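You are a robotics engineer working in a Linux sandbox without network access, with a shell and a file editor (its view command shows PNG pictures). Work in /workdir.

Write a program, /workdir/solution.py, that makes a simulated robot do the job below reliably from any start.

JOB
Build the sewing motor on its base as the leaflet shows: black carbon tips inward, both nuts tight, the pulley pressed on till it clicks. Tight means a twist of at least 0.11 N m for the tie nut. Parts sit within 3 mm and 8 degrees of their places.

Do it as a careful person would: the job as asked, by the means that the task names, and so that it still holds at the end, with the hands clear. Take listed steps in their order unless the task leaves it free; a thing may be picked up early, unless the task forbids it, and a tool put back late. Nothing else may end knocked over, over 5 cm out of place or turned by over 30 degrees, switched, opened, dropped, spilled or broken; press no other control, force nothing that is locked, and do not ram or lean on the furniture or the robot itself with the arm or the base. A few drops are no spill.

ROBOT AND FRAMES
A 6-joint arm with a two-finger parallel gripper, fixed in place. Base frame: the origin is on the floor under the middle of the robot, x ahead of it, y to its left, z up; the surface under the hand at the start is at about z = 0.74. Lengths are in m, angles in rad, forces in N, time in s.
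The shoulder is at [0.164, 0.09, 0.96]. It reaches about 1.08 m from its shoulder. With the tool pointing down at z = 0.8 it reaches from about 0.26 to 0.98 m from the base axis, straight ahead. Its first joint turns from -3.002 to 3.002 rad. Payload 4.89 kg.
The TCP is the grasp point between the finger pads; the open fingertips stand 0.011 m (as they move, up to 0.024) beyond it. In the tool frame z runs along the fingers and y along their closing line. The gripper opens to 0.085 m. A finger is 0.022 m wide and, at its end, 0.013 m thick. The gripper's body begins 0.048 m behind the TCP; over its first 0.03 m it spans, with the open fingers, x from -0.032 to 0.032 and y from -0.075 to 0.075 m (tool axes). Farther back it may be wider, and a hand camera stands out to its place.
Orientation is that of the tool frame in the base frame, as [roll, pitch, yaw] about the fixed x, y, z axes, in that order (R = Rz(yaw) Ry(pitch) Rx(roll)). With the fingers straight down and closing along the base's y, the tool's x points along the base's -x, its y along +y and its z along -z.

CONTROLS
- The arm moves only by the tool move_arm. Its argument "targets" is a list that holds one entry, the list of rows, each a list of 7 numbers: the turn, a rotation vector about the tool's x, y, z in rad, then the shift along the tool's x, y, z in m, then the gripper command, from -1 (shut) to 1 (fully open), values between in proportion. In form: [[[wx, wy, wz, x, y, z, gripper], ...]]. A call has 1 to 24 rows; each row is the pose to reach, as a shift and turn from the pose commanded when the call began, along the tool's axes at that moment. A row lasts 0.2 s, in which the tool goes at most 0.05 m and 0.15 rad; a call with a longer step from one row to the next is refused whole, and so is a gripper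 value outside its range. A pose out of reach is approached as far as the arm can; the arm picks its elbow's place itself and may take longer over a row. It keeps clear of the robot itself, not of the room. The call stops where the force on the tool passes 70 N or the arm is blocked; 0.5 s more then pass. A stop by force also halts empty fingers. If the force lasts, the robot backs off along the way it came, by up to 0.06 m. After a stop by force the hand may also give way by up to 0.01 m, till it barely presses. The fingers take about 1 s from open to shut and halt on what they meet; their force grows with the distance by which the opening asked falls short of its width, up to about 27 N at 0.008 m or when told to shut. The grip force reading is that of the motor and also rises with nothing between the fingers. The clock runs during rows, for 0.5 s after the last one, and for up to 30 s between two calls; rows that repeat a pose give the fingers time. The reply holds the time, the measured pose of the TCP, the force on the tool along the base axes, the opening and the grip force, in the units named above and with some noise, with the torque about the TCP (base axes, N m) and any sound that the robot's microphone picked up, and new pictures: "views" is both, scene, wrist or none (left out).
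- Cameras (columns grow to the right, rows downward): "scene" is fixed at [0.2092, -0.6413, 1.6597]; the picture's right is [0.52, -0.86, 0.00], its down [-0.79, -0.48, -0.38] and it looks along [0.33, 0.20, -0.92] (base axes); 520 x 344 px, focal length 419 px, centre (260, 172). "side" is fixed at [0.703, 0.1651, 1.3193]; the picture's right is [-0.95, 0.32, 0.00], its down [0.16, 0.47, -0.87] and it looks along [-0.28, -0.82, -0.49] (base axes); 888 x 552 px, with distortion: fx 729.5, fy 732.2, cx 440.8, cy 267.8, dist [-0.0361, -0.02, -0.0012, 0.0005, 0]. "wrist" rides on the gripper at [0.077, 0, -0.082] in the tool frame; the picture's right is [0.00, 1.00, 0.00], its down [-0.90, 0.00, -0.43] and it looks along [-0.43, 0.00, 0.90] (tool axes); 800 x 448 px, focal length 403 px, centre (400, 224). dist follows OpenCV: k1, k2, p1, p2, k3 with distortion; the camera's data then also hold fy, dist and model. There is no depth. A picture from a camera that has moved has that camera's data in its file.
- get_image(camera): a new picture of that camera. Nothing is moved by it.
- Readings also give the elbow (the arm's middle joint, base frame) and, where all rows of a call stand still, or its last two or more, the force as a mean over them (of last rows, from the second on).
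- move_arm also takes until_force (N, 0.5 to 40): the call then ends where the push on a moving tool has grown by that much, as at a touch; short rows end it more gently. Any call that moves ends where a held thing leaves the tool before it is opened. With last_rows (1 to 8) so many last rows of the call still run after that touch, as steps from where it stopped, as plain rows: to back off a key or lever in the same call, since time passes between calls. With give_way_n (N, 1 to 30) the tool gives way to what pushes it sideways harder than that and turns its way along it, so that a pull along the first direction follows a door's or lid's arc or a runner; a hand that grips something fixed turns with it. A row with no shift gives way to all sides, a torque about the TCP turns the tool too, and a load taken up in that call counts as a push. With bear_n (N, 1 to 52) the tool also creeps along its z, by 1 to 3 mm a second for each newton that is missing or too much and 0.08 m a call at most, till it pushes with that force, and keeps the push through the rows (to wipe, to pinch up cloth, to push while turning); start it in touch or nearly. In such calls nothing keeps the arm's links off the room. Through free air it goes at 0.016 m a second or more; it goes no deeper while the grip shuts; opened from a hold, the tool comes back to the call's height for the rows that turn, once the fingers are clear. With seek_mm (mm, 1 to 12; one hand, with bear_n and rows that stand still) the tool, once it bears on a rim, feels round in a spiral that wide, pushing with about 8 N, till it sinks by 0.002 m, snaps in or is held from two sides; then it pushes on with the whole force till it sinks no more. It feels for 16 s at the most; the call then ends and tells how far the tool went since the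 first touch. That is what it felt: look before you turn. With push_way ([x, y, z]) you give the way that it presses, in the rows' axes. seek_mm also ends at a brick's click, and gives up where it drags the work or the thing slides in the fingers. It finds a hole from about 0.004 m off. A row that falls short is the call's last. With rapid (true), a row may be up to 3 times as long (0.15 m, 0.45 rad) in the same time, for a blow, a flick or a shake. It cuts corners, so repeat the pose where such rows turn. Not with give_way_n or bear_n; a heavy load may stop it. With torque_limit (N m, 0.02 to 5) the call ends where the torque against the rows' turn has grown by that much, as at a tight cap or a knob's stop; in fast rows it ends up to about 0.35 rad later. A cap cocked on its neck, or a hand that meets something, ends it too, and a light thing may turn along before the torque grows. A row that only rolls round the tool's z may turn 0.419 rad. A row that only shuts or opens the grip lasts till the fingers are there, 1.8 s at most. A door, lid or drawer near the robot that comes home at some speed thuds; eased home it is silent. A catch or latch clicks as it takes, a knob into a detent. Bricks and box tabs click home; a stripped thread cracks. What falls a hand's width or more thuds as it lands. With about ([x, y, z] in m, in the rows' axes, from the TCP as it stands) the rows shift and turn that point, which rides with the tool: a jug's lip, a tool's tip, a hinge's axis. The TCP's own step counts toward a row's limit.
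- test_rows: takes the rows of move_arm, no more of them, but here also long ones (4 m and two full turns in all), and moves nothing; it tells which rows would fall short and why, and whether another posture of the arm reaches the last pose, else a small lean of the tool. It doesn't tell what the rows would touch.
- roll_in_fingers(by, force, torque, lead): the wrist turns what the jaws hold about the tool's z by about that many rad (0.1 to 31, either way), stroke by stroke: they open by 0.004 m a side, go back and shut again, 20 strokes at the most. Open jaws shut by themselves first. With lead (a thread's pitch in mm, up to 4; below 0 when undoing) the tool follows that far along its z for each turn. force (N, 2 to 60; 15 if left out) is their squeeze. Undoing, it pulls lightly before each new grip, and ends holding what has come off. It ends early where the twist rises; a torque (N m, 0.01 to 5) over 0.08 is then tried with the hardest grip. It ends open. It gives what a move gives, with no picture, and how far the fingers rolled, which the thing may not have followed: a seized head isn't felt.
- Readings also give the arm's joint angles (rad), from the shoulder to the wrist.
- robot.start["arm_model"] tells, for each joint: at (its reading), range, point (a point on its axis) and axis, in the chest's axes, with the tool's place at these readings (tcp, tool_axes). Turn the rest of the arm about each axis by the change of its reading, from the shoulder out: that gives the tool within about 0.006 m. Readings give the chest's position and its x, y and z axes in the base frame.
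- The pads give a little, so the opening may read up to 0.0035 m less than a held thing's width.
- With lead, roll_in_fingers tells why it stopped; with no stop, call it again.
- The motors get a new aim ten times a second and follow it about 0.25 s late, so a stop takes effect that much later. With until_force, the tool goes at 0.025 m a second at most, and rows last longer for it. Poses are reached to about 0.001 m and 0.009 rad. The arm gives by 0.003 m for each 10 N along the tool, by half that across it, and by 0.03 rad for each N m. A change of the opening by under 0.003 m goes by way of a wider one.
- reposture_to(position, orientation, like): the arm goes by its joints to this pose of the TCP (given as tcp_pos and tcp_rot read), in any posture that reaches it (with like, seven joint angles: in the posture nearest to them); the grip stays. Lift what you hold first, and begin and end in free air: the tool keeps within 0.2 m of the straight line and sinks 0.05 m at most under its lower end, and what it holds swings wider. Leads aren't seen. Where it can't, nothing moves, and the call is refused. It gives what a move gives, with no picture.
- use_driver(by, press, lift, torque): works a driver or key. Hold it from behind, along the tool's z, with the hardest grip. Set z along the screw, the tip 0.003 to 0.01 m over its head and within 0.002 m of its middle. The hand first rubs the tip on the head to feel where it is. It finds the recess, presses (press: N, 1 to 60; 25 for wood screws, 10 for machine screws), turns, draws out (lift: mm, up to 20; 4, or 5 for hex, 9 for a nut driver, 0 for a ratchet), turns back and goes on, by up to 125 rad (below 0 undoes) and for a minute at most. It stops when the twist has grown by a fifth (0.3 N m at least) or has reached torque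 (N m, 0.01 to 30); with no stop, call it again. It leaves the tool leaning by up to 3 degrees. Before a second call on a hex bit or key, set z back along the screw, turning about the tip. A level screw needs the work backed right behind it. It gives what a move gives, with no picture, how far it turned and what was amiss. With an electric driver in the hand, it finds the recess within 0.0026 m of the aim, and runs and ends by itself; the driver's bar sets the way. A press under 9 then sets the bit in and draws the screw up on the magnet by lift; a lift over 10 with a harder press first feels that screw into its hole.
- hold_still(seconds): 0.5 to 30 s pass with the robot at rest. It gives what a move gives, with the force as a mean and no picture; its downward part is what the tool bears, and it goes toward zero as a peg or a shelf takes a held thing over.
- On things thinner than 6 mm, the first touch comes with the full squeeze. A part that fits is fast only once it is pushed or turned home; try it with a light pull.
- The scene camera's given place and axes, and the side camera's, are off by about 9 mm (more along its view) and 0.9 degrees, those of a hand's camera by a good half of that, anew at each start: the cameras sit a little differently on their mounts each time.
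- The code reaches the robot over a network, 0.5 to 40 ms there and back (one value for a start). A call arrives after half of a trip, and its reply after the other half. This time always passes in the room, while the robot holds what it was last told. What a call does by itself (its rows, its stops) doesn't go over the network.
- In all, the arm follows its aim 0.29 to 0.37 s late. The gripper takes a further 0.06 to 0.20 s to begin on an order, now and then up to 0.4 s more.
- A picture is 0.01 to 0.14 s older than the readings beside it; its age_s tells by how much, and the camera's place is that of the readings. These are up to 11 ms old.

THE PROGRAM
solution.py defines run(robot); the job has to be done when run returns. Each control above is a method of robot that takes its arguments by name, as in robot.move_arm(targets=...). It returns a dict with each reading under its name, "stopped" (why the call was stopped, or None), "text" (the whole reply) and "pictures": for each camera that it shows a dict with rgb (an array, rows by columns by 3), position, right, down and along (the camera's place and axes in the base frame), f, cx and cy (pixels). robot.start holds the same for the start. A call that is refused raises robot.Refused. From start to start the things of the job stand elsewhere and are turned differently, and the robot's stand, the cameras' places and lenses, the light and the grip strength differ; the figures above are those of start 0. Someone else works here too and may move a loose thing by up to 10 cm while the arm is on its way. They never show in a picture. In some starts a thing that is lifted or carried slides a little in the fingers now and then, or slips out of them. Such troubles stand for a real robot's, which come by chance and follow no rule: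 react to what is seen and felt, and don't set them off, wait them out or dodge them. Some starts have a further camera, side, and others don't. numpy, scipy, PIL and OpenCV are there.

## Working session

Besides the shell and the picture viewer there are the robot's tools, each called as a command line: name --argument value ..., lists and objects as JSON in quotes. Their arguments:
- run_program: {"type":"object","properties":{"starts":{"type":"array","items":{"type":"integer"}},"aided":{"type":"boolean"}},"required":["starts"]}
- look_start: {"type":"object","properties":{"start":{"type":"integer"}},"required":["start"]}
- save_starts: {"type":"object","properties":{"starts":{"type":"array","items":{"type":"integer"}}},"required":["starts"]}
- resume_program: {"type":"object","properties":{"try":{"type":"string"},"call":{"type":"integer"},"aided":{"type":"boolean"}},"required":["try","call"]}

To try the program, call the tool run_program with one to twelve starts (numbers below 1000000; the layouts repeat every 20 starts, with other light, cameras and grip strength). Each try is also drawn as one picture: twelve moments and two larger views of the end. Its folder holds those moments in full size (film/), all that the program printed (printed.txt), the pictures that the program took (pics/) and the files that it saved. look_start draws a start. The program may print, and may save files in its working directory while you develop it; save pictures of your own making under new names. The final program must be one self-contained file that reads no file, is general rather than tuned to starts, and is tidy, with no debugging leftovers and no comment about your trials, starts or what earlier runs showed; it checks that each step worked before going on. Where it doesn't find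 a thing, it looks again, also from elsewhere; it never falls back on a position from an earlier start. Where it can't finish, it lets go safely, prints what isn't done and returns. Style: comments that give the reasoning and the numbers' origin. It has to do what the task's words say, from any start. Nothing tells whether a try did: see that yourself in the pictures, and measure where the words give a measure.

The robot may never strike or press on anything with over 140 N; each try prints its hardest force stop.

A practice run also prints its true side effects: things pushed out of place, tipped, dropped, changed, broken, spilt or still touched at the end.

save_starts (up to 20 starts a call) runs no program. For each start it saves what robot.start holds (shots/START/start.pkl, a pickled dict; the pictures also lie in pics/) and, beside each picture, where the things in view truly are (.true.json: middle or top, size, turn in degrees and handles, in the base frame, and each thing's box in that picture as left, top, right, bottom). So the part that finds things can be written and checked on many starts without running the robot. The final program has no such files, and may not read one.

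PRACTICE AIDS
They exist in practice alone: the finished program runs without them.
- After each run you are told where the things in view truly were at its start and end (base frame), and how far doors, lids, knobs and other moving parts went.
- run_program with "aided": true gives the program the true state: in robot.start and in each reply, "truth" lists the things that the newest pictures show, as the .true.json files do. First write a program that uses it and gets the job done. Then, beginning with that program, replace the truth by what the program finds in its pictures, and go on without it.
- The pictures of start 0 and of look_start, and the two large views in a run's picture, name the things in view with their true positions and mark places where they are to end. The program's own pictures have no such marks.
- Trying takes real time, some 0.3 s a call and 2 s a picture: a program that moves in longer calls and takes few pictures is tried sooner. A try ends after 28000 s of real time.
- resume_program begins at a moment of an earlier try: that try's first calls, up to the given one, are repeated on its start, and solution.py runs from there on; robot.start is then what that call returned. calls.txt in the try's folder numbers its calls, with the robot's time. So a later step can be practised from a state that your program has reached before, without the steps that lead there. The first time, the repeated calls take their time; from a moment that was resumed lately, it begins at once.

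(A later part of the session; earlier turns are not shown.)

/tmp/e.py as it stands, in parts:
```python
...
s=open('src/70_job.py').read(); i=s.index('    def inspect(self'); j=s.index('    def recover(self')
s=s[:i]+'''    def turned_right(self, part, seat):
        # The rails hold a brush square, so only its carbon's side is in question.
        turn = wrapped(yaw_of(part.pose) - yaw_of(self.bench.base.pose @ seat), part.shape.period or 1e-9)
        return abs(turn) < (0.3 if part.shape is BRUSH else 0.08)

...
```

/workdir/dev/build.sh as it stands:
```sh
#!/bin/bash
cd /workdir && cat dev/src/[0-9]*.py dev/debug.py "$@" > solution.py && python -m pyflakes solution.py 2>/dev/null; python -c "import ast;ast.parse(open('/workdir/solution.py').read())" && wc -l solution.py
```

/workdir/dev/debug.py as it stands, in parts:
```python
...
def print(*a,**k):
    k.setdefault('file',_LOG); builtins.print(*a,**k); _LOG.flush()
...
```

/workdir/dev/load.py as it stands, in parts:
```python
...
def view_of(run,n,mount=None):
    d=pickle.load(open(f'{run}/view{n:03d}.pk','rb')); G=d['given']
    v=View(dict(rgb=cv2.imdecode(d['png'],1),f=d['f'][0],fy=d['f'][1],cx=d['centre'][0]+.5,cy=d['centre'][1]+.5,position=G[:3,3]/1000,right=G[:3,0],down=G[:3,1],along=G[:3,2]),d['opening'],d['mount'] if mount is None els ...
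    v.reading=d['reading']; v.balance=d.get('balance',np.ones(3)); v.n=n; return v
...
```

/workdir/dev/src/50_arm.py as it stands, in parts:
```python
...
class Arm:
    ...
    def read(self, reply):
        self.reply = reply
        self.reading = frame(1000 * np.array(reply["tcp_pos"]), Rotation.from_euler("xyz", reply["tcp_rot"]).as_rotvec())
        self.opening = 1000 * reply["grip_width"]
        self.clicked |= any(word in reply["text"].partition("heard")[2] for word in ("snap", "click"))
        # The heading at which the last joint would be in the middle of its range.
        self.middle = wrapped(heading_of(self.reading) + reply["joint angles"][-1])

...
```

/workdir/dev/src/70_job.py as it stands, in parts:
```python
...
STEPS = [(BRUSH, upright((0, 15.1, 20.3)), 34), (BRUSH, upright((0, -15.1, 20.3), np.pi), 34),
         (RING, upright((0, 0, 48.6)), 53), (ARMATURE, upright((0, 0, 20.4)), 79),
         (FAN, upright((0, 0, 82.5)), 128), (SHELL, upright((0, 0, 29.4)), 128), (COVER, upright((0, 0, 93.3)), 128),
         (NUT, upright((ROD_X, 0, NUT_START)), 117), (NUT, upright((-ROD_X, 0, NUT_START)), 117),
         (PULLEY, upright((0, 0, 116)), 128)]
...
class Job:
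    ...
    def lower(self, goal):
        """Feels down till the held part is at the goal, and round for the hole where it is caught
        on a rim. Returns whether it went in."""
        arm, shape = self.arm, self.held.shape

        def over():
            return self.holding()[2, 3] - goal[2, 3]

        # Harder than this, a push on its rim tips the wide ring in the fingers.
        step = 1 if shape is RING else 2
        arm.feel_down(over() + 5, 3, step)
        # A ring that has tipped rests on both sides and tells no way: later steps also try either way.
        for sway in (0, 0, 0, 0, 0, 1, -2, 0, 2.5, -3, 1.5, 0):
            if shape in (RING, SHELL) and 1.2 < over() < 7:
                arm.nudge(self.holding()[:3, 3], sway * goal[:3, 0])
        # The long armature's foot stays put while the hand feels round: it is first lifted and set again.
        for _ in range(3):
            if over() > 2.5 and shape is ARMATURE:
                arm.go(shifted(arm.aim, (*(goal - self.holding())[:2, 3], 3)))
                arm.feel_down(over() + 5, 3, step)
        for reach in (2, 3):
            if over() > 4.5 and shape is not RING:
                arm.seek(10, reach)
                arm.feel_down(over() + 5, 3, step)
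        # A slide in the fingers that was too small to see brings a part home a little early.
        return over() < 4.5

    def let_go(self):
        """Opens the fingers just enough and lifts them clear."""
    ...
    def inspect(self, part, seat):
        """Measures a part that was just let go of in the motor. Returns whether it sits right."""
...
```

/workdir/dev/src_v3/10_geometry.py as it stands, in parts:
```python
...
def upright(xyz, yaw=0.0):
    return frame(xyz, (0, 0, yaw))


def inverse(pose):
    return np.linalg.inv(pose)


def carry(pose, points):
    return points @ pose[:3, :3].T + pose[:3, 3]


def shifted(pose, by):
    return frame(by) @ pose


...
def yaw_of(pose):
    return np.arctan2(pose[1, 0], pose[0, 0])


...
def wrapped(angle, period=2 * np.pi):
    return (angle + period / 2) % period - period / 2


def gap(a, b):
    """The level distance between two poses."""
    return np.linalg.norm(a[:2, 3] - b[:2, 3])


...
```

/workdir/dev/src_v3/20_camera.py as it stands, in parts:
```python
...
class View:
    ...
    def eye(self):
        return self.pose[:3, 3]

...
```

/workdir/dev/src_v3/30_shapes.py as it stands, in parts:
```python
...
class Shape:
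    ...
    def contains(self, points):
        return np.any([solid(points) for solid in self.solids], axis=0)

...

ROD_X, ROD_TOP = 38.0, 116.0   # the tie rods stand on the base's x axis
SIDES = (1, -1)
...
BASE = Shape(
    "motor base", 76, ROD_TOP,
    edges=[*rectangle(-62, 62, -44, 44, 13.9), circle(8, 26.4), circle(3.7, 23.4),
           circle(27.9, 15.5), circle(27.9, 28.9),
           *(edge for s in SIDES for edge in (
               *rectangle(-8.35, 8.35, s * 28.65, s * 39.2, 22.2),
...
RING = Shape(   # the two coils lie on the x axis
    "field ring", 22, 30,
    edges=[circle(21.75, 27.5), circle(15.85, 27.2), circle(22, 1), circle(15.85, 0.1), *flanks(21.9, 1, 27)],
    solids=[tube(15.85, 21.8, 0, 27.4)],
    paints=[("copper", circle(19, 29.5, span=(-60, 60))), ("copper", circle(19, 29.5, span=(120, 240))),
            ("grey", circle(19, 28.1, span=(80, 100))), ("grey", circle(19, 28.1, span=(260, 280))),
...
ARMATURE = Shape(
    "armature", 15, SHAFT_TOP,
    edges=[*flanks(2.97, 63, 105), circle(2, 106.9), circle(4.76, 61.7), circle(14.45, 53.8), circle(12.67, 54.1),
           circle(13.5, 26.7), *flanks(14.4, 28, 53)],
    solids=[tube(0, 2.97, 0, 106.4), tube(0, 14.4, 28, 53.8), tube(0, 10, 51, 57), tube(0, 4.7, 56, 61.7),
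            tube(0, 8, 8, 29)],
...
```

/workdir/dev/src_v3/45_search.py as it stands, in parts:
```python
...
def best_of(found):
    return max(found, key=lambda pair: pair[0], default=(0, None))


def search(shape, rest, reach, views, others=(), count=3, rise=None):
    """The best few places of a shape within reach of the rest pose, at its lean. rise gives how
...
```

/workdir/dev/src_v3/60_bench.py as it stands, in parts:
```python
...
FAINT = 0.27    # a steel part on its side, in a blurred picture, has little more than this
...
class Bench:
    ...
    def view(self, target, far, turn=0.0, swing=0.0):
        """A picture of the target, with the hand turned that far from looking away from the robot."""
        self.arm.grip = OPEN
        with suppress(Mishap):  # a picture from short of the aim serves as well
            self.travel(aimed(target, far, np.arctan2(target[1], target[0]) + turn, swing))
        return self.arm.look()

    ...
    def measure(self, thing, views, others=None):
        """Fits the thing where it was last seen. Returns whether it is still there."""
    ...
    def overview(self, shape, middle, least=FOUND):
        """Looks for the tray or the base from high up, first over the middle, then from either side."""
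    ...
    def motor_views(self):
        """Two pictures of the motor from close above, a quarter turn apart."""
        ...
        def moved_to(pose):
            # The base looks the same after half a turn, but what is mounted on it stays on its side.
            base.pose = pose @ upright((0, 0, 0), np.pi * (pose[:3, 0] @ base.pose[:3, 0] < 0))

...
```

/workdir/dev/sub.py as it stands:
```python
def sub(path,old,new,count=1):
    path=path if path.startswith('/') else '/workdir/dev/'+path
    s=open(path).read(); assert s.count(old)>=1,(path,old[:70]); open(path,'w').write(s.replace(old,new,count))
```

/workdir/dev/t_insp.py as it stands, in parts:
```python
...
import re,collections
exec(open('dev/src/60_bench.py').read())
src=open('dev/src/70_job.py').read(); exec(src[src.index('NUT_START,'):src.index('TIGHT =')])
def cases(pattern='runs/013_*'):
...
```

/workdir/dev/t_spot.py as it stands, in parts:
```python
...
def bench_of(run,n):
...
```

```bash
cd /workdir; for d in runs/025*; do echo $d; sed -n '/^Y0/,$p' $d/log.txt | grep -v "^Not\| screw \|(16.005, False) 6" | cut -c1-160; done
```

```text
runs/025_start101
runs/025_start123
Y0 [-40. -37.]
F 20.7
  roll 16 0.11 (6.51, True) 4 e torque asked for [410. 391.]
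  roll 16 0.11 (4.974, True) 4 e torque asked for [410. 347.]
  roll 3 0.22 (3.002, False) 2  [411. 347.]
  roll 3 0.22 (3.002, False) 2  [411. 368.]
  roll 3 0.22 (3.002, False) 2  [411. 368.]
  roll 3 0.22 (3.002, False) 2  [411. 370.]
  roll 3 0.11 (0.14, True) 2 e torque asked for [411. 370.]
  roll 3 0.11 (0.942, True) 2 e torque asked for [411. 370.]
END 800.5 4 cpu 92
runs/025_start140
Y0 [-15. -33.]
F 44.4
  roll 5.2 0.2 (5.201, False) 3  [332. 392.]
  roll 5.2 0.2 (5.201, False) 3  [332. 329.]
NUT 2 340:1/2 348:1/-4 356:6/1 364:10/-3
NUT 3 337:2/2 345:5/4 353:5/8 361:13/5
NUT 2 372:13/4 380:9/5 387:15/3 387:14/7
NUT 3 369:14/3 377:18/10 385:20/10 393:21/10
NUT 2 389:22/15 395:26/10 401:19/7 405:36/14
NUT 3 401:31/14 402:29/8 402:16/4 402:23/7
NUT 2 405:30/11 406:15/10 406:21/8 406:31/28
NUT 3 403:33/19 404:28/8 404:19/9 404:13/7
END 857.5 4 cpu 102
runs/025_start141
Y0 [-75. 115.]
F 20.9
  roll 16 0.11 (6.021, True) 4 e torque asked for [402. 392.]
  roll 16 0.11 (5.55, True) 4 e torque asked for [402. 349.]
  roll 3 0.22 (3.002, False) 3  [403. 349.]
  roll 3 0.22 (3.002, False) 3  [403. 374.]
  roll 3 0.22 (3.002, False) 3  [403. 374.]
  roll 3 0.22 (3.002, False) 3  [403. 375.]
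  roll 3 0.11 (0.017, True) 2 e torque asked for [403. 375.]
  roll 3 0.11 (0.017, True) 2 e torque asked for [403. 375.]
END 800.5 4 cpu 91
```

```bash
cd /workdir; cat runs/025_start101/log.txt | cut -c1-200
```

```text
67 survey mount [ 0.86 -5.2   3.09] level 739.9 base [ 624.44 -426.54  739.87] 25
82 take == motor shell at [ 431.93 -709.4   745.37] w 55.8 F 40.8 view 12
102 feel [-0.07 -0.44 29.68] lean 0.1 yaw -0.2  
111 inspect motor shell True 0.70 [-0.69 -0.11 29.13] lean 0.3 yaw 0.1 view 15
130 take == end cover at [ 429.33 -596.69  745.37] w 17.0 F 41.3 view 17
142 feel [-0.1  -0.62 94.1 ] lean 0.5 yaw 179.8  
151 inspect end cover True 0.78 [-0.32 -0.47 93.25] lean 0.1 yaw -0.1 view 20
168 take == tie nut at [ 322.18 -597.42  745.37] w 17.9 F 41.5 view 22
178 feel [ 37.42  -0.88 114.41] lean 0.2 yaw -179.8  
196 seek [ 43.32   1.89 108.02] lean 0.6 yaw 178.4 None
197 feel [ 43.22   1.88 108.02] lean 0.5 yaw 178.2  
   measure motor base views [24, 25] sup 0.21 moved [1.8  1.35 0.  ] [ 0.   -0.    0.15]
240 !! inspect Stuck: the motor base is not to be seen | view 30 hand [ 643.27 -368.82 1129.98] w 85.2
Giving up: the motor base is not to be seen.
Not done: mount the carbon brush, mount the carbon brush, mount the field ring, mount the armature, mount the motor fan, mount the motor shell, mount the end cover, mount the tie nut, mount the tie nu
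END 247.5 2 cpu 100
```

```bash
cd /workdir; python - <<'E'
import glob,re,collections
R=collections.defaultdict(list); N=collections.Counter()
for f in sorted(glob.glob('runs/0[12][0-9]_start*/log.txt')):
    name=None; last=None
    for l in open(f):
        m=re.search(r'take == (.*) at',l)
        if m: name=m[1]; last=None; N[name]+=1
        m=re.match(r'(\d+) (feel|seek) \[([^\]]*)\](.*)',l)
        if m and name:
            p=[float(x) for x in m[3].split()]
            if m[2]=='seek' and last: R[name].append(f"{int(m[1])-last[0]}s/{((p[0]-last[1][0])**2+(p[1]-last[1][1])**2)**.5:.1f}{'X' if abs(p[2]-last[1][2])<2 else ''}")
            last=(int(m[1]),p)
for k in N: print(k,N[k],len(R[k]),*R[k])
E
```

```text
motor shell 56 9 25s/0.6X 15s/1.7X 25s/0.5X 17s/1.2X 36s/1.0X 17s/1.3X 13s/1.9 20s/0.8 19s/0.3
carbon brush 150 46 5s/0.9 5s/1.8 4s/0.8 5s/1.9 4s/1.4 8s/1.7 5s/1.8 9s/1.1 4s/1.0 4s/0.9 4s/2.1 4s/1.0 10s/2.3 5s/1.5 18s/1.0 3s/0.2 5s/1.5 4s/2.2 4s/0.6 4s/1.5 10s/1.1 5s/2.3 5s/2.0 4s/0.7 4s/1.2 4s/1.1 18s/0.9 5s/1.8 4s/0.7 4s/0.6 4s/0.7 6s/0.9 6s/0.8 6s/2.0 5s/1.8 8s/1.5 4s/0.4 5s/1.8 4s/0.6 6s/0.9 4s/1.5 3s/0.3 8s/0.6 4s/1.1 5s/2.5 9s/2.1
field ring 53 0
belt pulley 35 9 3s/0.3 3s/0.5 2s/0.7 2s/0.6 2s/0.8 3s/1.5 2s/0.5 3s/0.7 2s/0.4
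armature 72 9 19s/0.8 3s/1.1 19s/1.5 19s/0.2 17s/1.2 18s/2.4 17s/1.3X 17s/2.3X 19s/1.9
motor fan 42 0
end cover 49 11 7s/1.5 3s/0.1 19s/0.5 17s/0.8 18s/0.8 4s/1.3 10s/1.9 12s/0.2 12s/1.3 7s/1.9 18s/0.7
tie nut 106 26 18s/1.1 9s/0.7 18s/0.7 2s/1.7 19s/1.1 9s/1.5 2s/1.7 18s/0.5 3s/1.6 15s/0.7 6s/2.0 3s/1.2 18s/0.3 18s/0.6 16s/0.3 18s/0.5 3s/1.3 18s/0.4 4s/1.4 18s/0.9 17s/2.5 18s/6.5 18s/0.5 18s/0.5 18s/0.5 18s/0.8
```

```bash
cd /workdir/dev; python - <<'E'
exec(open('/workdir/dev/sub.py').read())
sub('src/70_job.py','''        # The long armature's foot stays put while the hand feels round: it is first lifted and set again.
        for _ in range(3):
            if over() > 2.5 and shape is ARMATURE:
''','''        # Feeling round may drag the base along, or roll the ring round: lifting and aiming anew comes first.
        for _ in range(2):
            if over() > 4.5 and shape is not RING:
''')
sub('src/30_shapes.py','''ROD_X, ROD_TOP =''','''def joined(parts):
    """Several (shape, pose) pairs as one shape, with the first one's name and size."""
    def moved(pose, points, tangents, bulge):
        return carry(pose, points), tangents @ pose[:3, :3].T, bulge

    first = parts[0][0]
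    return Shape(first.name, first.radius, first.height,
                 edges=[moved(pose, shape.points, shape.tangents, shape.bulge) for shape, pose in parts],
                 solids=[lambda p, shape=shape, back=inverse(pose): shape.contains(carry(back, p)) for shape, pose in parts],
                 paints=[(colour, moved(pose, *spots)) for shape, pose in parts for colour, spots in shape.paints],
                 period=first.period)


ROD_X, ROD_TOP =''')
sub('src/60_bench.py','''        for _ in range(3):
            views = self.motor_views()
            if not base.sure:
                for _, pose in search(BASE, base.pose, 16, views, count=1):
                    moved_to(pose)
            base.sure = self.measure(base, views)
            if base.sure:
                return views
            moved_to(self.overview(BASE, base.pose[:3, 3]))
''','''        for _ in range(3):
            views = self.motor_views()
            if base.sure and self.measure(base, views):
                return views
            motor = joined([(BASE, np.eye(4)), *self.built])
            for _, pose in search(motor, base.pose, 24, views, count=1):
                moved_to(pose)
            base.sure = self.measure(base, views)
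            if base.sure:
                return views
            moved_to(self.overview(motor, base.pose[:3, 3]))
''')
E
cd ..; cat > dev/t_motor.py <<'E'
exec(open('dev/t_spot.py').read().split("if __name__")[0])
import re
rng=np.random.default_rng(0)
run='runs/025_start101'; b=bench_of(run,23); built=[s[:2] for s in STEPS[5:7]]; motor=joined([(BASE,np.eye(4)),*built]); V=[view_of(run,n) for n in (24,25)]
t=time.time(); m,p=best_of(search(motor,b.base.pose,24,V,count=1)); print('close',round(m,2),p[:3,3],np.degrees(yaw_of(p)),time.time()-t)
for n in range(26,31):
    t=time.time(); m,p=best_of(search(motor,upright(b.base.pose[:3,3]),300,[view_of(run,n)],count=2)); print(n,round(m,2),p is not None and (p[:3,3],np.degrees(yaw_of(p))),time.time()-t)
for run in ('runs/019_start100','runs/019_start114','runs/021_start130'):
    L=open(run+'/log.txt').read(); out=[]
    for k,n in enumerate(map(int,re.findall(r'inspect .* True.* view (\d+)',L))):
        b=bench_of(run,n); motor=joined([(BASE,np.eye(4)),*[s[:2] for s in STEPS[:k+1]]]); V=[view_of(run,j) for j in (n-1,n)]
        g=shifted(b.base.pose,(*rng.uniform(-14,14,2),0))@upright((0,0,0),rng.uniform(-.5,.5)); t=time.time()
        m,p=best_of(search(motor,g,24,V,count=1)); out.append(f'{m:.2f}/{gap(p,b.base.pose):.1f}/{np.degrees(wrapped(yaw_of(p)-yaw_of(b.base.pose),np.pi)):.0f}/{time.time()-t:.0f}s')
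    print(*out)
E
python dev/t_motor.py
```

```text
close 0.48 [ 626.35 -420.21  739.87] -159.97300003602226 4.3649537563323975
26 0.39 (array([ 626.39, -420.09,  739.87]), np.float64(19.678770006464557)) 5.06095290184021
27 0.38 (array([ 626.32, -420.26,  739.87]), np.float64(20.017543123887794)) 5.56113600730896
28 0.48 (array([ 626.44, -419.6 ,  739.87]), np.float64(19.955390502504862)) 6.828155279159546
29 0.44 (array([ 625.99, -420.4 ,  739.87]), np.float64(20.124189507539956)) 6.303294658660889
30 0.3 (array([ 626.15, -420.75,  739.87]), np.float64(19.834029303219957)) 4.4851179122924805
0.57/0.2/0/5s 0.48/0.3/0/6s 0.41/0.2/-0/8s 0.50/0.5/-0/7s 0.41/0.5/-0/8s 0.42/0.6/-0/9s 0.47/0.8/-0/10s 0.28/0.5/7/11s 0.40/1.1/-0/12s 0.29/0.8/-0/12s
0.63/0.2/0/4s 0.56/0.5/0/5s 0.50/0.3/0/6s 0.56/0.2/-0/8s 0.52/0.0/0/8s 0.49/0.2/-0/9s 0.56/0.2/-0/13s 0.50/0.1/0/13s 0.50/0.1/-0/12s 0.34/0.6/-0/13s
0.59/0.2/-0/4s 0.49/0.0/-0/5s 0.45/0.3/-0/6s 0.53/0.4/0/6s 0.49/0.2/-0/6s 0.48/0.4/-0/8s 0.51/0.2/0/9s 0.36/0.4/0/11s 0.44/0.3/-0/12s
```

```bash
cd /workdir/dev; python - <<'E'
exec(open('/workdir/dev/sub.py').read())
sub('src/60_bench.py','''self.overview(motor, base.pose[:3, 3]))''','''self.overview(motor, base.pose[:3, 3], least=FAINT))''')
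E
cd ..; rm -rf runs/023* runs/024* runs/015* runs/018*; dev/build.sh; cat > dev/sum.sh <<'E'
#!/bin/bash
# usage: sum.sh prefix ; one story per start
for d in runs/$1_start*; do echo "--- ${d#*start} F$(grep -h 'take == tie' $d/log.txt | tail -1 | sed 's/.* F //; s/ view.*//') seeks $(grep -c ' seek ' $d/log.txt) nuts $(grep ' screw ' $d/log.txt | sed 's/.*screw (//; s/, True).*/T/; s/, False).*/F/; s/^16.005F//; s/^3.002F/-/; s/\(\.[0-9]\)[0-9]*/\1/' | tr -s '\n' ' ')"; grep "!!\|Giving\|Not done\|inspect.*False\| move \|Error" $d/log.txt | grep -v "left the tool" | sed 's/carbon //; s/motor //; s/field //; s/belt //; s/tie //; s/ | view/ v/; s/Mishap: the//; s/ hand \[.*//' | cut -c1-110; done
E
chmod +x dev/sum.sh
```

```text
1714 solution.py
```

run_program --starts '[130,139,143,144,145,146,147,148,149,151,152,154]' --aided false

```text
start 130: the program ran to its end; ended at 1135 s after 323 calls; force stops 0; side effects: none; picture: runs/026_start130/film.png
truly, at the start (base frame, m): motor base middle [0.621, -0.44, 0.798], turned -148.0 degrees; carbon brush middle [0.445, -0.46, 0.758], turned -135.0 degrees; carbon brush middle [0.411, -0.494, 0.758], turned -135.0 degrees; field ring middle [0.546, -0.581, 0.761], turned 45.0 degrees; armature middle [0.482, -0.645, 0.799], turned 45.0 degrees; motor fan middle [0.486, -0.522, 0.752], turned 45.0 degrees; motor shell middle [0.422, -0.705, 0.78], turned -135.0 degrees; end cover middle [0.422, -0.592, 0.756], turned 45.0 degrees; tie nut middle [0.357, -0.548, 0.754], turned 45.0 degrees; tie nut middle [0.315, -0.591, 0.754], turned 45.0 degrees; belt pulley middle [0.356, -0.653, 0.754], turned 45.0 degrees
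truly, at the end (base frame, m): motor base middle [0.621, -0.44, 0.798], turned -148.0 degrees; carbon brush middle [0.613, -0.427, 0.773], turned 31.0 degrees; carbon brush middle [0.629, -0.452, 0.773], turned -148.0 degrees; field ring middle [0.621, -0.439, 0.804], turned 31.0 degrees; armature middle [0.621, -0.44, 0.814], turned -59.0 degrees; motor fan middle [0.621, -0.439, 0.829], turned 122.0 degrees; motor shell middle [0.621, -0.44, 0.804], turned 127.0 degrees; end cover middle [0.621, -0.439, 0.844], turned 32.0 degrees; tie nut middle [0.589, -0.46, 0.852], turned -76.0 degrees; tie nut middle [0.653, -0.42, 0.852], turned -115.0 degrees; belt pulley middle [0.621, -0.44, 0.864], turned 63.0 degrees; leaflet middle [0.778, -0.66, 0.873], turned -135.0 degrees; motor parts tray middle [0.435, -0.591, 0.754], turned -135.0 degrees; yellow t-shirt middle [0.994, -0.359, 0.777]
built 10

start 139: the program ran to its end; ended at 1033 s after 305 calls; force stops 0; side effects: none; picture: runs/026_start139/film.png
truly, at the start (base frame, m): motor base middle [0.611, -0.396, 0.798], turned -132.0 degrees; carbon brush middle [0.445, -0.46, 0.758], turned -135.0 degrees; carbon brush middle [0.411, -0.494, 0.758], turned -135.0 degrees; field ring middle [0.546, -0.581, 0.761], turned 45.0 degrees; armature middle [0.482, -0.645, 0.799], turned 45.0 degrees; motor fan middle [0.486, -0.522, 0.752], turned 45.0 degrees; motor shell middle [0.422, -0.705, 0.78], turned -135.0 degrees; end cover middle [0.422, -0.592, 0.756], turned 45.0 degrees; tie nut middle [0.357, -0.548, 0.754], turned 45.0 degrees; tie nut middle [0.315, -0.591, 0.754], turned 45.0 degrees; belt pulley middle [0.356, -0.653, 0.754], turned 45.0 degrees
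truly, at the end (base frame, m): motor base middle [0.611, -0.396, 0.798], turned -132.0 degrees; carbon brush middle [0.599, -0.386, 0.773], turned 47.0 degrees; carbon brush middle [0.622, -0.406, 0.773], turned -132.0 degrees; field ring middle [0.611, -0.396, 0.804], turned 47.0 degrees; armature middle [0.611, -0.396, 0.814], turned -42.0 degrees; motor fan middle [0.611, -0.396, 0.829], turned -42.0 degrees; motor shell middle [0.61, -0.396, 0.804], turned 141.0 degrees; end cover middle [0.611, -0.396, 0.844], turned 48.0 degrees; tie nut middle [0.636, -0.368, 0.852], turned -98.0 degrees; tie nut middle [0.585, -0.424, 0.852], turned -62.0 degrees; belt pulley middle [0.611, -0.396, 0.864], turned 49.0 degrees; leaflet middle [0.788, -0.647, 0.873], turned -128.0 degrees; motor parts tray middle [0.435, -0.591, 0.754], turned -135.0 degrees; yellow t-shirt middle [0.994, -0.359, 0.777]
built 10

start 143: the program ran to its end; ended at 1033 s after 316 calls; force stops 0; side effects: none; picture: runs/026_start143/film.png
truly, at the start (base frame, m): motor base middle [0.605, -0.425, 0.798], turned -127.0 degrees; carbon brush middle [0.446, -0.459, 0.758], turned -141.0 degrees; carbon brush middle [0.409, -0.489, 0.758], turned -141.0 degrees; field ring middle [0.532, -0.591, 0.761], turned 39.0 degrees; armature middle [0.462, -0.647, 0.799], turned 39.0 degrees; motor fan middle [0.48, -0.526, 0.752], turned 39.0 degrees; motor shell middle [0.396, -0.701, 0.78], turned -141.0 degrees; end cover middle [0.408, -0.588, 0.756], turned 39.0 degrees; tie nut middle [0.348, -0.537, 0.754], turned 39.0 degrees; tie nut middle [0.302, -0.575, 0.754], turned 39.0 degrees; belt pulley middle [0.335, -0.641, 0.754], turned 39.0 degrees; motor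 parts tray middle [0.421, -0.588, 0.754], turned -141.0 degrees
truly, at the end (base frame, m): motor base middle [0.605, -0.425, 0.798], turned -127.0 degrees; carbon brush middle [0.593, -0.415, 0.773], turned 53.0 degrees; carbon brush middle [0.617, -0.434, 0.773], turned -127.0 degrees; field ring middle [0.605, -0.425, 0.804], turned 52.0 degrees; armature middle [0.605, -0.425, 0.814], turned -44.0 degrees; motor fan middle [0.605, -0.425, 0.829], turned -38.0 degrees; motor shell middle [0.605, -0.425, 0.804], turned 151.0 degrees; end cover middle [0.605, -0.425, 0.844], turned 53.0 degrees; tie nut middle [0.582, -0.455, 0.852], turned -66.0 degrees; tie nut middle [0.628, -0.395, 0.852], turned -83.0 degrees; belt pulley middle [0.605, -0.425, 0.864], turned 23.0 degrees; leaflet middle [0.741, -0.673, 0.873], turned -144.0 degrees; motor parts tray middle [0.421, -0.588, 0.754], turned -141.0 degrees; yellow t-shirt middle [0.994, -0.359, 0.777]
built 10

start 144: the program ran to its end; ended at 1017 s after 296 calls; force stops 0; side effects: none; picture: runs/026_start144/film.png
truly, at the start (base frame, m): motor base middle [0.589, -0.428, 0.798], turned -132.0 degrees; carbon brush middle [0.438, -0.453, 0.758], turned -135.0 degrees; carbon brush middle [0.404, -0.487, 0.758], turned -135.0 degrees; field ring middle [0.538, -0.575, 0.761], turned 45.0 degrees; armature middle [0.474, -0.639, 0.799], turned 45.0 degrees; motor fan middle [0.479, -0.516, 0.752], turned 45.0 degrees; motor shell middle [0.414, -0.699, 0.78], turned -135.0 degrees; end cover middle [0.414, -0.585, 0.756], turned 45.0 degrees; tie nut middle [0.349, -0.541, 0.754], turned 45.0 degrees; tie nut middle [0.307, -0.584, 0.754], turned 45.0 degrees; belt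 pulley middle [0.348, -0.646, 0.754], turned 45.0 degrees; motor parts tray middle [0.427, -0.584, 0.754], turned -135.0 degrees
truly, at the end (base frame, m): motor base middle [0.589, -0.428, 0.798], turned -132.0 degrees; carbon brush middle [0.578, -0.417, 0.773], turned 48.0 degrees; carbon brush middle [0.599, -0.438, 0.773], turned -132.0 degrees; field ring middle [0.589, -0.428, 0.804], turned 48.0 degrees; armature middle [0.589, -0.428, 0.815], turned -43.0 degrees; motor fan middle [0.589, -0.429, 0.829], turned -42.0 degrees; motor shell middle [0.589, -0.428, 0.804], turned 136.0 degrees; end cover middle [0.589, -0.429, 0.844], turned 48.0 degrees; tie nut middle [0.563, -0.456, 0.852], turned -79.0 degrees; tie nut middle [0.614, -0.4, 0.852], turned -85.0 degrees; belt pulley middle [0.589, -0.428, 0.864], turned 47.0 degrees; motor parts tray middle [0.427, -0.584, 0.754], turned -135.0 degrees; leaflet middle [0.711, -0.718, 0.873], turned -134.0 degrees
built 10

start 145: the program ran to its end; ended at 990 s after 296 calls; force stops 0; side effects: none; picture: runs/026_start145/film.png
truly, at the start (base frame, m): motor base middle [0.593, -0.369, 0.798], turned -152.0 degrees; carbon brush middle [0.442, -0.456, 0.758], turned -136.0 degrees; carbon brush middle [0.408, -0.489, 0.758], turned -136.0 degrees; field ring middle [0.54, -0.579, 0.761], turned 44.0 degrees; armature middle [0.476, -0.642, 0.799], turned 44.0 degrees; motor fan middle [0.482, -0.519, 0.752], turned 44.0 degrees; motor shell middle [0.415, -0.701, 0.78], turned -136.0 degrees; end cover middle [0.417, -0.588, 0.756], turned 44.0 degrees; tie nut middle [0.352, -0.543, 0.754], turned 44.0 degrees; tie nut middle [0.309, -0.584, 0.754], turned 44.0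 degrees; belt pulley middle [0.349, -0.647, 0.754], turned 44.0 degrees
truly, at the end (base frame, m): motor base middle [0.593, -0.368, 0.798], turned -152.0 degrees; carbon brush middle [0.587, -0.355, 0.773], turned 28.0 degrees; carbon brush middle [0.6, -0.383, 0.773], turned -152.0 degrees; field ring middle [0.593, -0.369, 0.804], turned 26.0 degrees; armature middle [0.593, -0.368, 0.814], turned 107.0 degrees; motor fan middle [0.593, -0.369, 0.829], turned 118.0 degrees; motor shell middle [0.593, -0.368, 0.804], turned 119.0 degrees; end cover middle [0.593, -0.368, 0.844], turned 27.0 degrees; tie nut middle [0.56, -0.386, 0.852], turned -84.0 degrees; tie nut middle [0.627, -0.351, 0.852], turned -116.0 degrees; belt pulley middle [0.593, -0.368, 0.864], turned 58.0 degrees; leaflet middle [0.797, -0.632, 0.873], turned -127.0 degrees; motor parts tray middle [0.429, -0.586, 0.754], turned -136.0 degrees; yellow t-shirt middle [0.994, -0.359, 0.777]
built 10

start 146: the program ran to its end; ended at 998 s after 301 calls; force stops 0; side effects: none; picture: runs/026_start146/film.png
truly, at the start (base frame, m): motor base middle [0.605, -0.384, 0.798], turned -154.0 degrees; carbon brush middle [0.449, -0.464, 0.758], turned -135.0 degrees; carbon brush middle [0.415, -0.497, 0.758], turned -135.0 degrees; field ring middle [0.548, -0.586, 0.761], turned 45.0 degrees; armature middle [0.484, -0.649, 0.799], turned 45.0 degrees; motor fan middle [0.489, -0.526, 0.752], turned 45.0 degrees; motor shell middle [0.424, -0.709, 0.78], turned -135.0 degrees; end cover middle [0.424, -0.596, 0.756], turned 45.0 degrees; tie nut middle [0.36, -0.551, 0.754], turned 45.0 degrees; tie nut middle [0.317, -0.593, 0.754], turned 45.0 degrees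; belt pulley middle [0.357, -0.656, 0.754], turned 45.0 degrees; motor parts tray middle [0.437, -0.594, 0.754], turned -135.0 degrees
truly, at the end (base frame, m): motor base middle [0.605, -0.383, 0.798], turned -154.0 degrees; carbon brush middle [0.598, -0.37, 0.773], turned 26.0 degrees; carbon brush middle [0.612, -0.397, 0.773], turned -154.0 degrees; field ring middle [0.605, -0.383, 0.804], turned 25.0 degrees; armature middle [0.604, -0.383, 0.814], turned 115.0 degrees; motor fan middle [0.605, -0.383, 0.829], turned 115.0 degrees; motor shell middle [0.604, -0.384, 0.804], turned -68.0 degrees; end cover middle [0.604, -0.383, 0.844], turned 26.0 degrees; tie nut middle [0.57, -0.4, 0.852], turned 96.0 degrees; tie nut middle [0.639, -0.367, 0.852], turned -111.0 degrees; belt pulley middle [0.604, -0.383, 0.864], turned 1.0 degrees; motor parts tray middle [0.437, -0.594, 0.754], turned -135.0 degrees; leaflet middle [0.703, -0.7, 0.873], turned -134.0 degrees; yellow t-shirt middle [0.994, -0.359, 0.777]
built 10

start 147: the program ran to its end; ended at 1045 s after 313 calls; force stops 0; side effects: none; picture: runs/026_start147/film.png
truly, at the start (base frame, m): motor base middle [0.598, -0.381, 0.798], turned -130.0 degrees; carbon brush middle [0.445, -0.46, 0.758], turned -135.0 degrees; carbon brush middle [0.412, -0.494, 0.758], turned -135.0 degrees; field ring middle [0.546, -0.581, 0.761], turned 45.0 degrees; armature middle [0.482, -0.645, 0.799], turned 45.0 degrees; motor fan middle [0.486, -0.522, 0.752], turned 45.0 degrees; motor shell middle [0.422, -0.705, 0.78], turned -135.0 degrees; end cover middle [0.422, -0.592, 0.756], turned 45.0 degrees; tie nut middle [0.357, -0.548, 0.754], turned 45.0 degrees;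 tie nut middle [0.315, -0.59, 0.754], turned 45.0 degrees; belt pulley middle [0.356, -0.653, 0.754], turned 45.0 degrees
truly, at the end (base frame, m): motor base middle [0.597, -0.381, 0.798], turned -130.0 degrees; carbon brush middle [0.586, -0.371, 0.773], turned 50.0 degrees; carbon brush middle [0.609, -0.391, 0.773], turned -130.0 degrees; field ring middle [0.597, -0.381, 0.804], turned 49.0 degrees; armature middle [0.597, -0.381, 0.814], turned -41.0 degrees; motor fan middle [0.597, -0.38, 0.829], turned -58.0 degrees; motor shell middle [0.597, -0.38, 0.804], turned 136.0 degrees; end cover middle [0.597, -0.381, 0.844], turned 50.0 degrees; tie nut middle [0.622, -0.352, 0.852], turned -107.0 degrees; tie nut middle [0.573, -0.41, 0.852], turned -56.0 degrees; belt pulley middle [0.597, -0.381, 0.864], turned 50.0 degrees; motor parts tray middle [0.435, -0.59, 0.754], turned -135.0 degrees; leaflet middle [0.738, -0.705, 0.873], turned -131.0 degrees; yellow t-shirt middle [0.994, -0.359, 0.777]
built 10

start 148: the program ran to its end; ended at 1007 s after 311 calls; force stops 0; side effects: none; picture: runs/026_start148/film.png
truly, at the start (base frame, m): motor base middle [0.578, -0.381, 0.798], turned -170.0 degrees; carbon brush middle [0.445, -0.46, 0.758], turned -135.0 degrees; carbon brush middle [0.412, -0.494, 0.758], turned -135.0 degrees; field ring middle [0.546, -0.581, 0.761], turned 45.0 degrees; armature middle [0.482, -0.645, 0.799], turned 45.0 degrees; motor fan middle [0.486, -0.522, 0.752], turned 45.0 degrees; motor shell middle [0.422, -0.705, 0.78], turned -135.0 degrees; end cover middle [0.422, -0.592, 0.756], turned 45.0 degrees; tie nut middle [0.357, -0.548, 0.754], turned 45.0 degrees; tie nut middle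 [0.315, -0.59, 0.754], turned 45.0 degrees; belt pulley middle [0.356, -0.653, 0.754], turned 45.0 degrees
truly, at the end (base frame, m): motor base middle [0.578, -0.381, 0.798], turned -170.0 degrees; carbon brush middle [0.575, -0.366, 0.773], turned 10.0 degrees; carbon brush middle [0.581, -0.395, 0.773], turned -170.0 degrees; field ring middle [0.578, -0.381, 0.804], turned 10.0 degrees; armature middle [0.578, -0.381, 0.814], turned 100.0 degrees; motor fan middle [0.578, -0.381, 0.829], turned 100.0 degrees; motor shell middle [0.578, -0.381, 0.804], turned -66.0 degrees; end cover middle [0.578, -0.381, 0.844], turned 10.0 degrees; tie nut middle [0.541, -0.387, 0.852], turned 79.0 degrees; tie nut middle [0.615, -0.374, 0.852], turned 55.0 degrees; belt pulley middle [0.578, -0.38, 0.864], turned 15.0 degrees; motor parts tray middle [0.435, -0.59, 0.754], turned -135.0 degrees; leaflet middle [0.772, -0.67, 0.873], turned -140.0 degrees
built 10

start 149: the program ran to its end; ended at 1103 s after 322 calls; force stops 0; side effects: none; picture: runs/026_start149/film.png
truly, at the start (base frame, m): motor base middle [0.617, -0.416, 0.798], turned -151.0 degrees; carbon brush middle [0.445, -0.46, 0.758], turned -135.0 degrees; carbon brush middle [0.412, -0.494, 0.758], turned -135.0 degrees; field ring middle [0.546, -0.581, 0.761], turned 45.0 degrees; armature middle [0.482, -0.645, 0.799], turned 45.0 degrees; motor fan middle [0.486, -0.522, 0.752], turned 45.0 degrees; motor shell middle [0.422, -0.705, 0.78], turned -135.0 degrees; end cover middle [0.422, -0.592, 0.756], turned 45.0 degrees; tie nut middle [0.357, -0.548, 0.754], turned 45.0 degrees; tie nut middle [0.315, -0.59, 0.754], turned 45.0 degrees; belt pulley middle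 [0.356, -0.653, 0.754], turned 45.0 degrees; motor parts tray middle [0.435, -0.59, 0.754], turned -135.0 degrees
truly, at the end (base frame, m): motor base middle [0.617, -0.416, 0.798], turned -151.0 degrees; carbon brush middle [0.61, -0.403, 0.773], turned 29.0 degrees; carbon brush middle [0.625, -0.429, 0.773], turned -151.0 degrees; field ring middle [0.617, -0.417, 0.804], turned 30.0 degrees; armature middle [0.617, -0.416, 0.814], turned 124.0 degrees; motor fan middle [0.617, -0.417, 0.829], turned 120.0 degrees; motor shell middle [0.617, -0.417, 0.804], turned 122.0 degrees; end cover middle [0.617, -0.416, 0.844], turned 29.0 degrees; tie nut middle [0.584, -0.435, 0.852], turned -95.0 degrees; tie nut middle [0.65, -0.398, 0.852], turned -103.0 degrees; belt pulley middle [0.617, -0.416, 0.864], turned 29.0 degrees; leaflet middle [0.694, -0.711, 0.873], turned -134.0 degrees; motor parts tray middle [0.435, -0.59, 0.754], turned -135.0 degrees; yellow t-shirt middle [0.994, -0.359, 0.777]
built 10

start 151: the program ran to its end; ended at 1136 s after 321 calls; force stops 0; side effects: none; picture: runs/026_start151/film.png
truly, at the start (base frame, m): motor base middle [0.611, -0.424, 0.798], turned -165.0 degrees; carbon brush middle [0.445, -0.46, 0.758], turned -135.0 degrees; carbon brush middle [0.412, -0.494, 0.758], turned -135.0 degrees; field ring middle [0.546, -0.581, 0.761], turned 45.0 degrees; armature middle [0.482, -0.645, 0.799], turned 45.0 degrees; motor fan middle [0.486, -0.522, 0.752], turned 45.0 degrees; motor shell middle [0.422, -0.705, 0.78], turned -135.0 degrees; end cover middle [0.422, -0.592, 0.756], turned 45.0 degrees; tie nut middle [0.357, -0.548, 0.754], turned 45.0 degrees; tie nut middle [0.315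, -0.59, 0.754], turned 45.0 degrees; belt pulley middle [0.356, -0.653, 0.754], turned 45.0 degrees; motor parts tray middle [0.435, -0.59, 0.754], turned -135.0 degrees
truly, at the end (base frame, m): motor base middle [0.611, -0.424, 0.798], turned -164.0 degrees; carbon brush middle [0.607, -0.409, 0.773], turned 15.0 degrees; carbon brush middle [0.616, -0.438, 0.773], turned -164.0 degrees; field ring middle [0.611, -0.424, 0.804], turned 15.0 degrees; armature middle [0.611, -0.425, 0.814], turned 104.0 degrees; motor fan middle [0.611, -0.425, 0.829], turned 106.0 degrees; motor shell middle [0.611, -0.424, 0.804], turned -76.0 degrees; end cover middle [0.611, -0.425, 0.844], turned 15.0 degrees; tie nut middle [0.575, -0.434, 0.852], turned 73.0 degrees; tie nut middle [0.648, -0.414, 0.852], turned 64.0 degrees; belt pulley middle [0.611, -0.424, 0.864], turned 19.0 degrees; leaflet middle [0.785, -0.642, 0.873], turned -140.0 degrees; motor parts tray middle [0.435, -0.59, 0.754], turned -135.0 degrees; yellow t-shirt middle [0.994, -0.359, 0.777]
built 10

start 152: the program ran to its end; ended at 2243 s after 598 calls; force stops 0; side effects: none; picture: runs/026_start152/film.png
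truly, at the start (base frame, m): motor base middle [0.583, -0.396, 0.798], turned -155.0 degrees; carbon brush middle [0.445, -0.46, 0.758], turned -135.0 degrees; carbon brush middle [0.412, -0.494, 0.758], turned -135.0 degrees; field ring middle [0.546, -0.581, 0.761], turned 45.0 degrees; armature middle [0.482, -0.645, 0.799], turned 45.0 degrees; motor fan middle [0.486, -0.522, 0.752], turned 45.0 degrees; motor shell middle [0.422, -0.705, 0.78], turned -135.0 degrees; end cover middle [0.422, -0.592, 0.756], turned 45.0 degrees; tie nut middle [0.357, -0.548, 0.754], turned 45.0 degrees; tie nut middle [0.315, -0.59, 0.754], turned 45.0 degrees; belt pulley middle [0.356, -0.653, 0.754], turned 45.0 degrees
truly, at the end (base frame, m): motor base middle [0.583, -0.396, 0.798], turned -155.0 degrees; carbon brush middle [0.576, -0.383, 0.773], turned 25.0 degrees; carbon brush middle [0.589, -0.41, 0.773], turned -155.0 degrees; field ring middle [0.583, -0.397, 0.804], turned 24.0 degrees; armature middle [0.583, -0.396, 0.814], turned 131.0 degrees; motor fan middle [0.583, -0.396, 0.829], turned 115.0 degrees; motor shell middle [0.582, -0.396, 0.804], turned -62.0 degrees; end cover middle [0.583, -0.396, 0.844], turned 25.0 degrees; tie nut middle [0.549, -0.412, 0.852], turned -68.0 degrees; tie nut middle [0.617, -0.38, 0.852], turned -126.0 degrees; belt pulley middle [0.583, -0.396, 0.864], turned -1.0 degrees; motor parts tray middle [0.435, -0.59, 0.754], turned -135.0 degrees; leaflet middle [0.698, -0.688, 0.873], turned -138.0 degrees
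built 10

start 154: the program ran to its end; ended at 965 s after 298 calls; force stops 0; side effects: none; picture: runs/026_start154/film.png
truly, at the start (base frame, m): motor base middle [0.586, -0.397, 0.798], turned -146.0 degrees; carbon brush middle [0.445, -0.46, 0.758], turned -135.0 degrees; carbon brush middle [0.412, -0.494, 0.758], turned -135.0 degrees; field ring middle [0.546, -0.581, 0.761], turned 45.0 degrees; armature middle [0.482, -0.645, 0.799], turned 45.0 degrees; motor fan middle [0.486, -0.522, 0.752], turned 45.0 degrees; motor shell middle [0.422, -0.705, 0.78], turned -135.0 degrees; end cover middle [0.422, -0.592, 0.756], turned 45.0 degrees; tie nut middle [0.357, -0.548, 0.754], turned 45.0 degrees; tie nut middle [0.315, -0.59, 0.754], turned 45.0 degrees; belt pulley middle [0.356, -0.653, 0.754], turned 45.0 degrees; motor parts tray middle [0.435, -0.59, 0.754], turned -135.0 degrees
truly, at the end (base frame, m): motor base middle [0.586, -0.397, 0.798], turned -146.0 degrees; carbon brush middle [0.577, -0.384, 0.773], turned 34.0 degrees; carbon brush middle [0.594, -0.41, 0.773], turned -146.0 degrees; field ring middle [0.586, -0.397, 0.804], turned 33.0 degrees; armature middle [0.585, -0.397, 0.814], turned -57.0 degrees; motor fan middle [0.586, -0.397, 0.829], turned -56.0 degrees; motor shell middle [0.586, -0.397, 0.804], turned 124.0 degrees; end cover middle [0.585, -0.397, 0.844], turned 34.0 degrees; tie nut middle [0.617, -0.376, 0.852], turned -120.0 degrees; tie nut middle [0.554, -0.418, 0.852], turned -72.0 degrees; belt pulley middle [0.585, -0.397, 0.864], turned 34.0 degrees; leaflet middle [0.78, -0.619, 0.873], turned -141.0 degrees; motor parts tray middle [0.435, -0.59, 0.754], turned -135.0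 degrees
built 10
```

```bash
cd /workdir; dev/sum.sh 026
```

```text
--- 130 F20.6 seeks 0 nuts  6.2T 4.8T - - - - 0.0T 0.0T 
320 !! carry_to  shell has left the fingers v 43
--- 139 F25.6 seeks 0 nuts  6.4T 5.5T - - - - 0.0T 0.0T 
--- 143 F31.9 seeks 1 nuts  6.5T 4.9T - 0.6T - 0.1T 0.0T 0.0T 
--- 144 F36.1 seeks 0 nuts  6.5T 5.1T 0.9T - - 0.8T 0.0T 0.0T 
--- 145 F43.9 seeks 0 nuts  6.0T 4.8T 0.1T 0.4T 0.0T 0.0T 0.0T 0.0T 
--- 146 F35.8 seeks 0 nuts  5.9T 5.1T 0.0T 0.6T 0.0T 0.1T 0.0T 0.0T 
--- 147 F43.2 seeks 1 nuts  6.4T 4.5T 0.3T 0.6T 0.3T 0.0T 0.0T 0.0T 
--- 148 F31.7 seeks 0 nuts  5.8T 5.2T 0.0T 0.7T 0.0T 0.0T 0.0T 0.0T 
299 !! take  shell is not where it was v 43
--- 149 F31.3 seeks 3 nuts  6.1T 5.1T - - - 2.9F 0.0T 0.0T 
--- 151 F28.7 seeks 0 nuts  5.8T 5.4T - - - - 0.0T 0.0T 
--- 152 F43.2 seeks 1 nuts  6.0T 4.7T 0.2T 0.6T 0.2T 0.2T 0.0T 0.0T 
217 !! carry_to  armature has left the fingers v 30
269 move armature lean 6 -> 2 swing 3 w 29.5 to [ 6.26 70.18 58.95]
311 !! take  fingers met something v 38
362 move armature lean 6 -> 6 swing 1 w 30.8 to [ 7.76 67.57 58.74]
404 !! take  fingers met something v 46
455 move armature lean 6 -> 3 swing 3 w 29.9 to [ 6.35 70.01 58.94]
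498 !! take  fingers met something v 54
549 move armature lean 6 -> 6 swing 0 w 31.0 to [ 7.93 67.28 58.7 ]
587 !! take  fingers met something v 62
638 move armature lean 6 -> 6 swing 1 w 31.1 to [ 7.78 67.54 58.74]
676 !! take  fingers met something v 70
728 move armature lean 6 -> 2 swing 3 w 29.3 to [ 5.85 70.88 58.98]
770 !! take  fingers met something v 78
822 move armature lean 6 -> 2 swing 3 w 29.5 to [ 5.89 70.81 58.98]
862 !! take  fingers met something v 86
913 move armature lean 6 -> 1 swing 3 w 28.9 to [ 4.75 72.79 58.99]
953 !! take  fingers met something v 94
1003 move armature lean 6 -> 5 swing 2 w 31.0 to [ 7.58 67.89 58.77]
1045 !! take  fingers met something v 102
1097 move armature lean 6 -> 6 swing 1 w 31.0 to [ 7.85 67.41 58.72]
1137 !! take  fingers met something v 110
1188 move armature lean 6 -> 6 swing 0 w 31.3 to [ 7.98 67.19 58.69]
1225 !! take  fingers met something v 118
1276 move armature lean 6 -> 1 swing 3 w 29.0 to [ 5.36 71.72 59.  ]
1401 !! carry_to  armature has left the fingers v 134
1642 !! take  nut is not where it was v 170
--- 154 F42.9 seeks 0 nuts  6.2T 5.0T 0.0T 0.4T 0.0T 0.0T 0.0T 0.0T 
```

```bash
cd /workdir; ls; ls dev dev/src runs; wc -l dev/src/*.py
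```

```text
dev
pics
runs
shots
solution.py
start0
v
dev:
ba0.py
build.sh
cal0.npy
crop.py
debug.py
e1.py
e2.py
e3.py
e4.py
e5.py
geo.py
lg.sh
lg2.sh
lib0.py
load.py
look.py
m1.py
m2.py
mont.py
notes.py
poses006.pk
src
src_v0
src_v1
src_v2
src_v3
sub.py
sum.sh
t_bias.py
t_cal.py
t_cal2.py
t_cal3.py
t_cal4.py
t_col.py
t_env.py
t_fit.py
t_insp.py
t_insp2.py
t_insp3.py
t_motor.py
t_plan.py
t_plan0.py
t_ring.py
t_ring2.py
t_search.py
t_slide2.py
t_slides.py
t_spot.py
t_spot2.py
t_tray.py
t_truth.py
t_wb.py
t_wb2.py
tune.py
x1.py
x2.py
x3.py
x4.py
x5.py
x6.py
x7.py
x8.py
x9.py

dev/src:
05_header.py
10_geometry.py
20_camera.py
30_shapes.py
40_fitting.py
45_search.py
50_arm.py
60_bench.py
65_grips.py
70_job.py

runs:
016_start0
016_start1
016_start11
016_start12
016_start13
016_start15
016_start16
016_start19
016_start2
016_start3
016_start5
016_start7
019_start100
019_start101
019_start102
019_start103
019_start104
019_start105
019_start106
019_start107
019_start108
019_start111
019_start112
019_start114
020_start103
020_start109
020_start110
020_start113
021_start123
021_start129
021_start130
021_start133
021_start135
021_start136
021_start137
021_start138
021_start139
021_start140
021_start141
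021_start142
025_start101
025_start123
025_start140
025_start141
026_start130
026_start139
026_start143
026_start144
026_start145
026_start146
026_start147
026_start148
026_start149
026_start151
026_start152
026_start154
   10 dev/src/05_header.py
   88 dev/src/10_geometry.py
  129 dev/src/20_camera.py
  218 dev/src/30_shapes.py
   81 dev/src/40_fitting.py
  173 dev/src/45_search.py
  161 dev/src/50_arm.py
  267 dev/src/60_bench.py
  164 dev/src/65_grips.py
  347 dev/src/70_job.py
 1638 total
```

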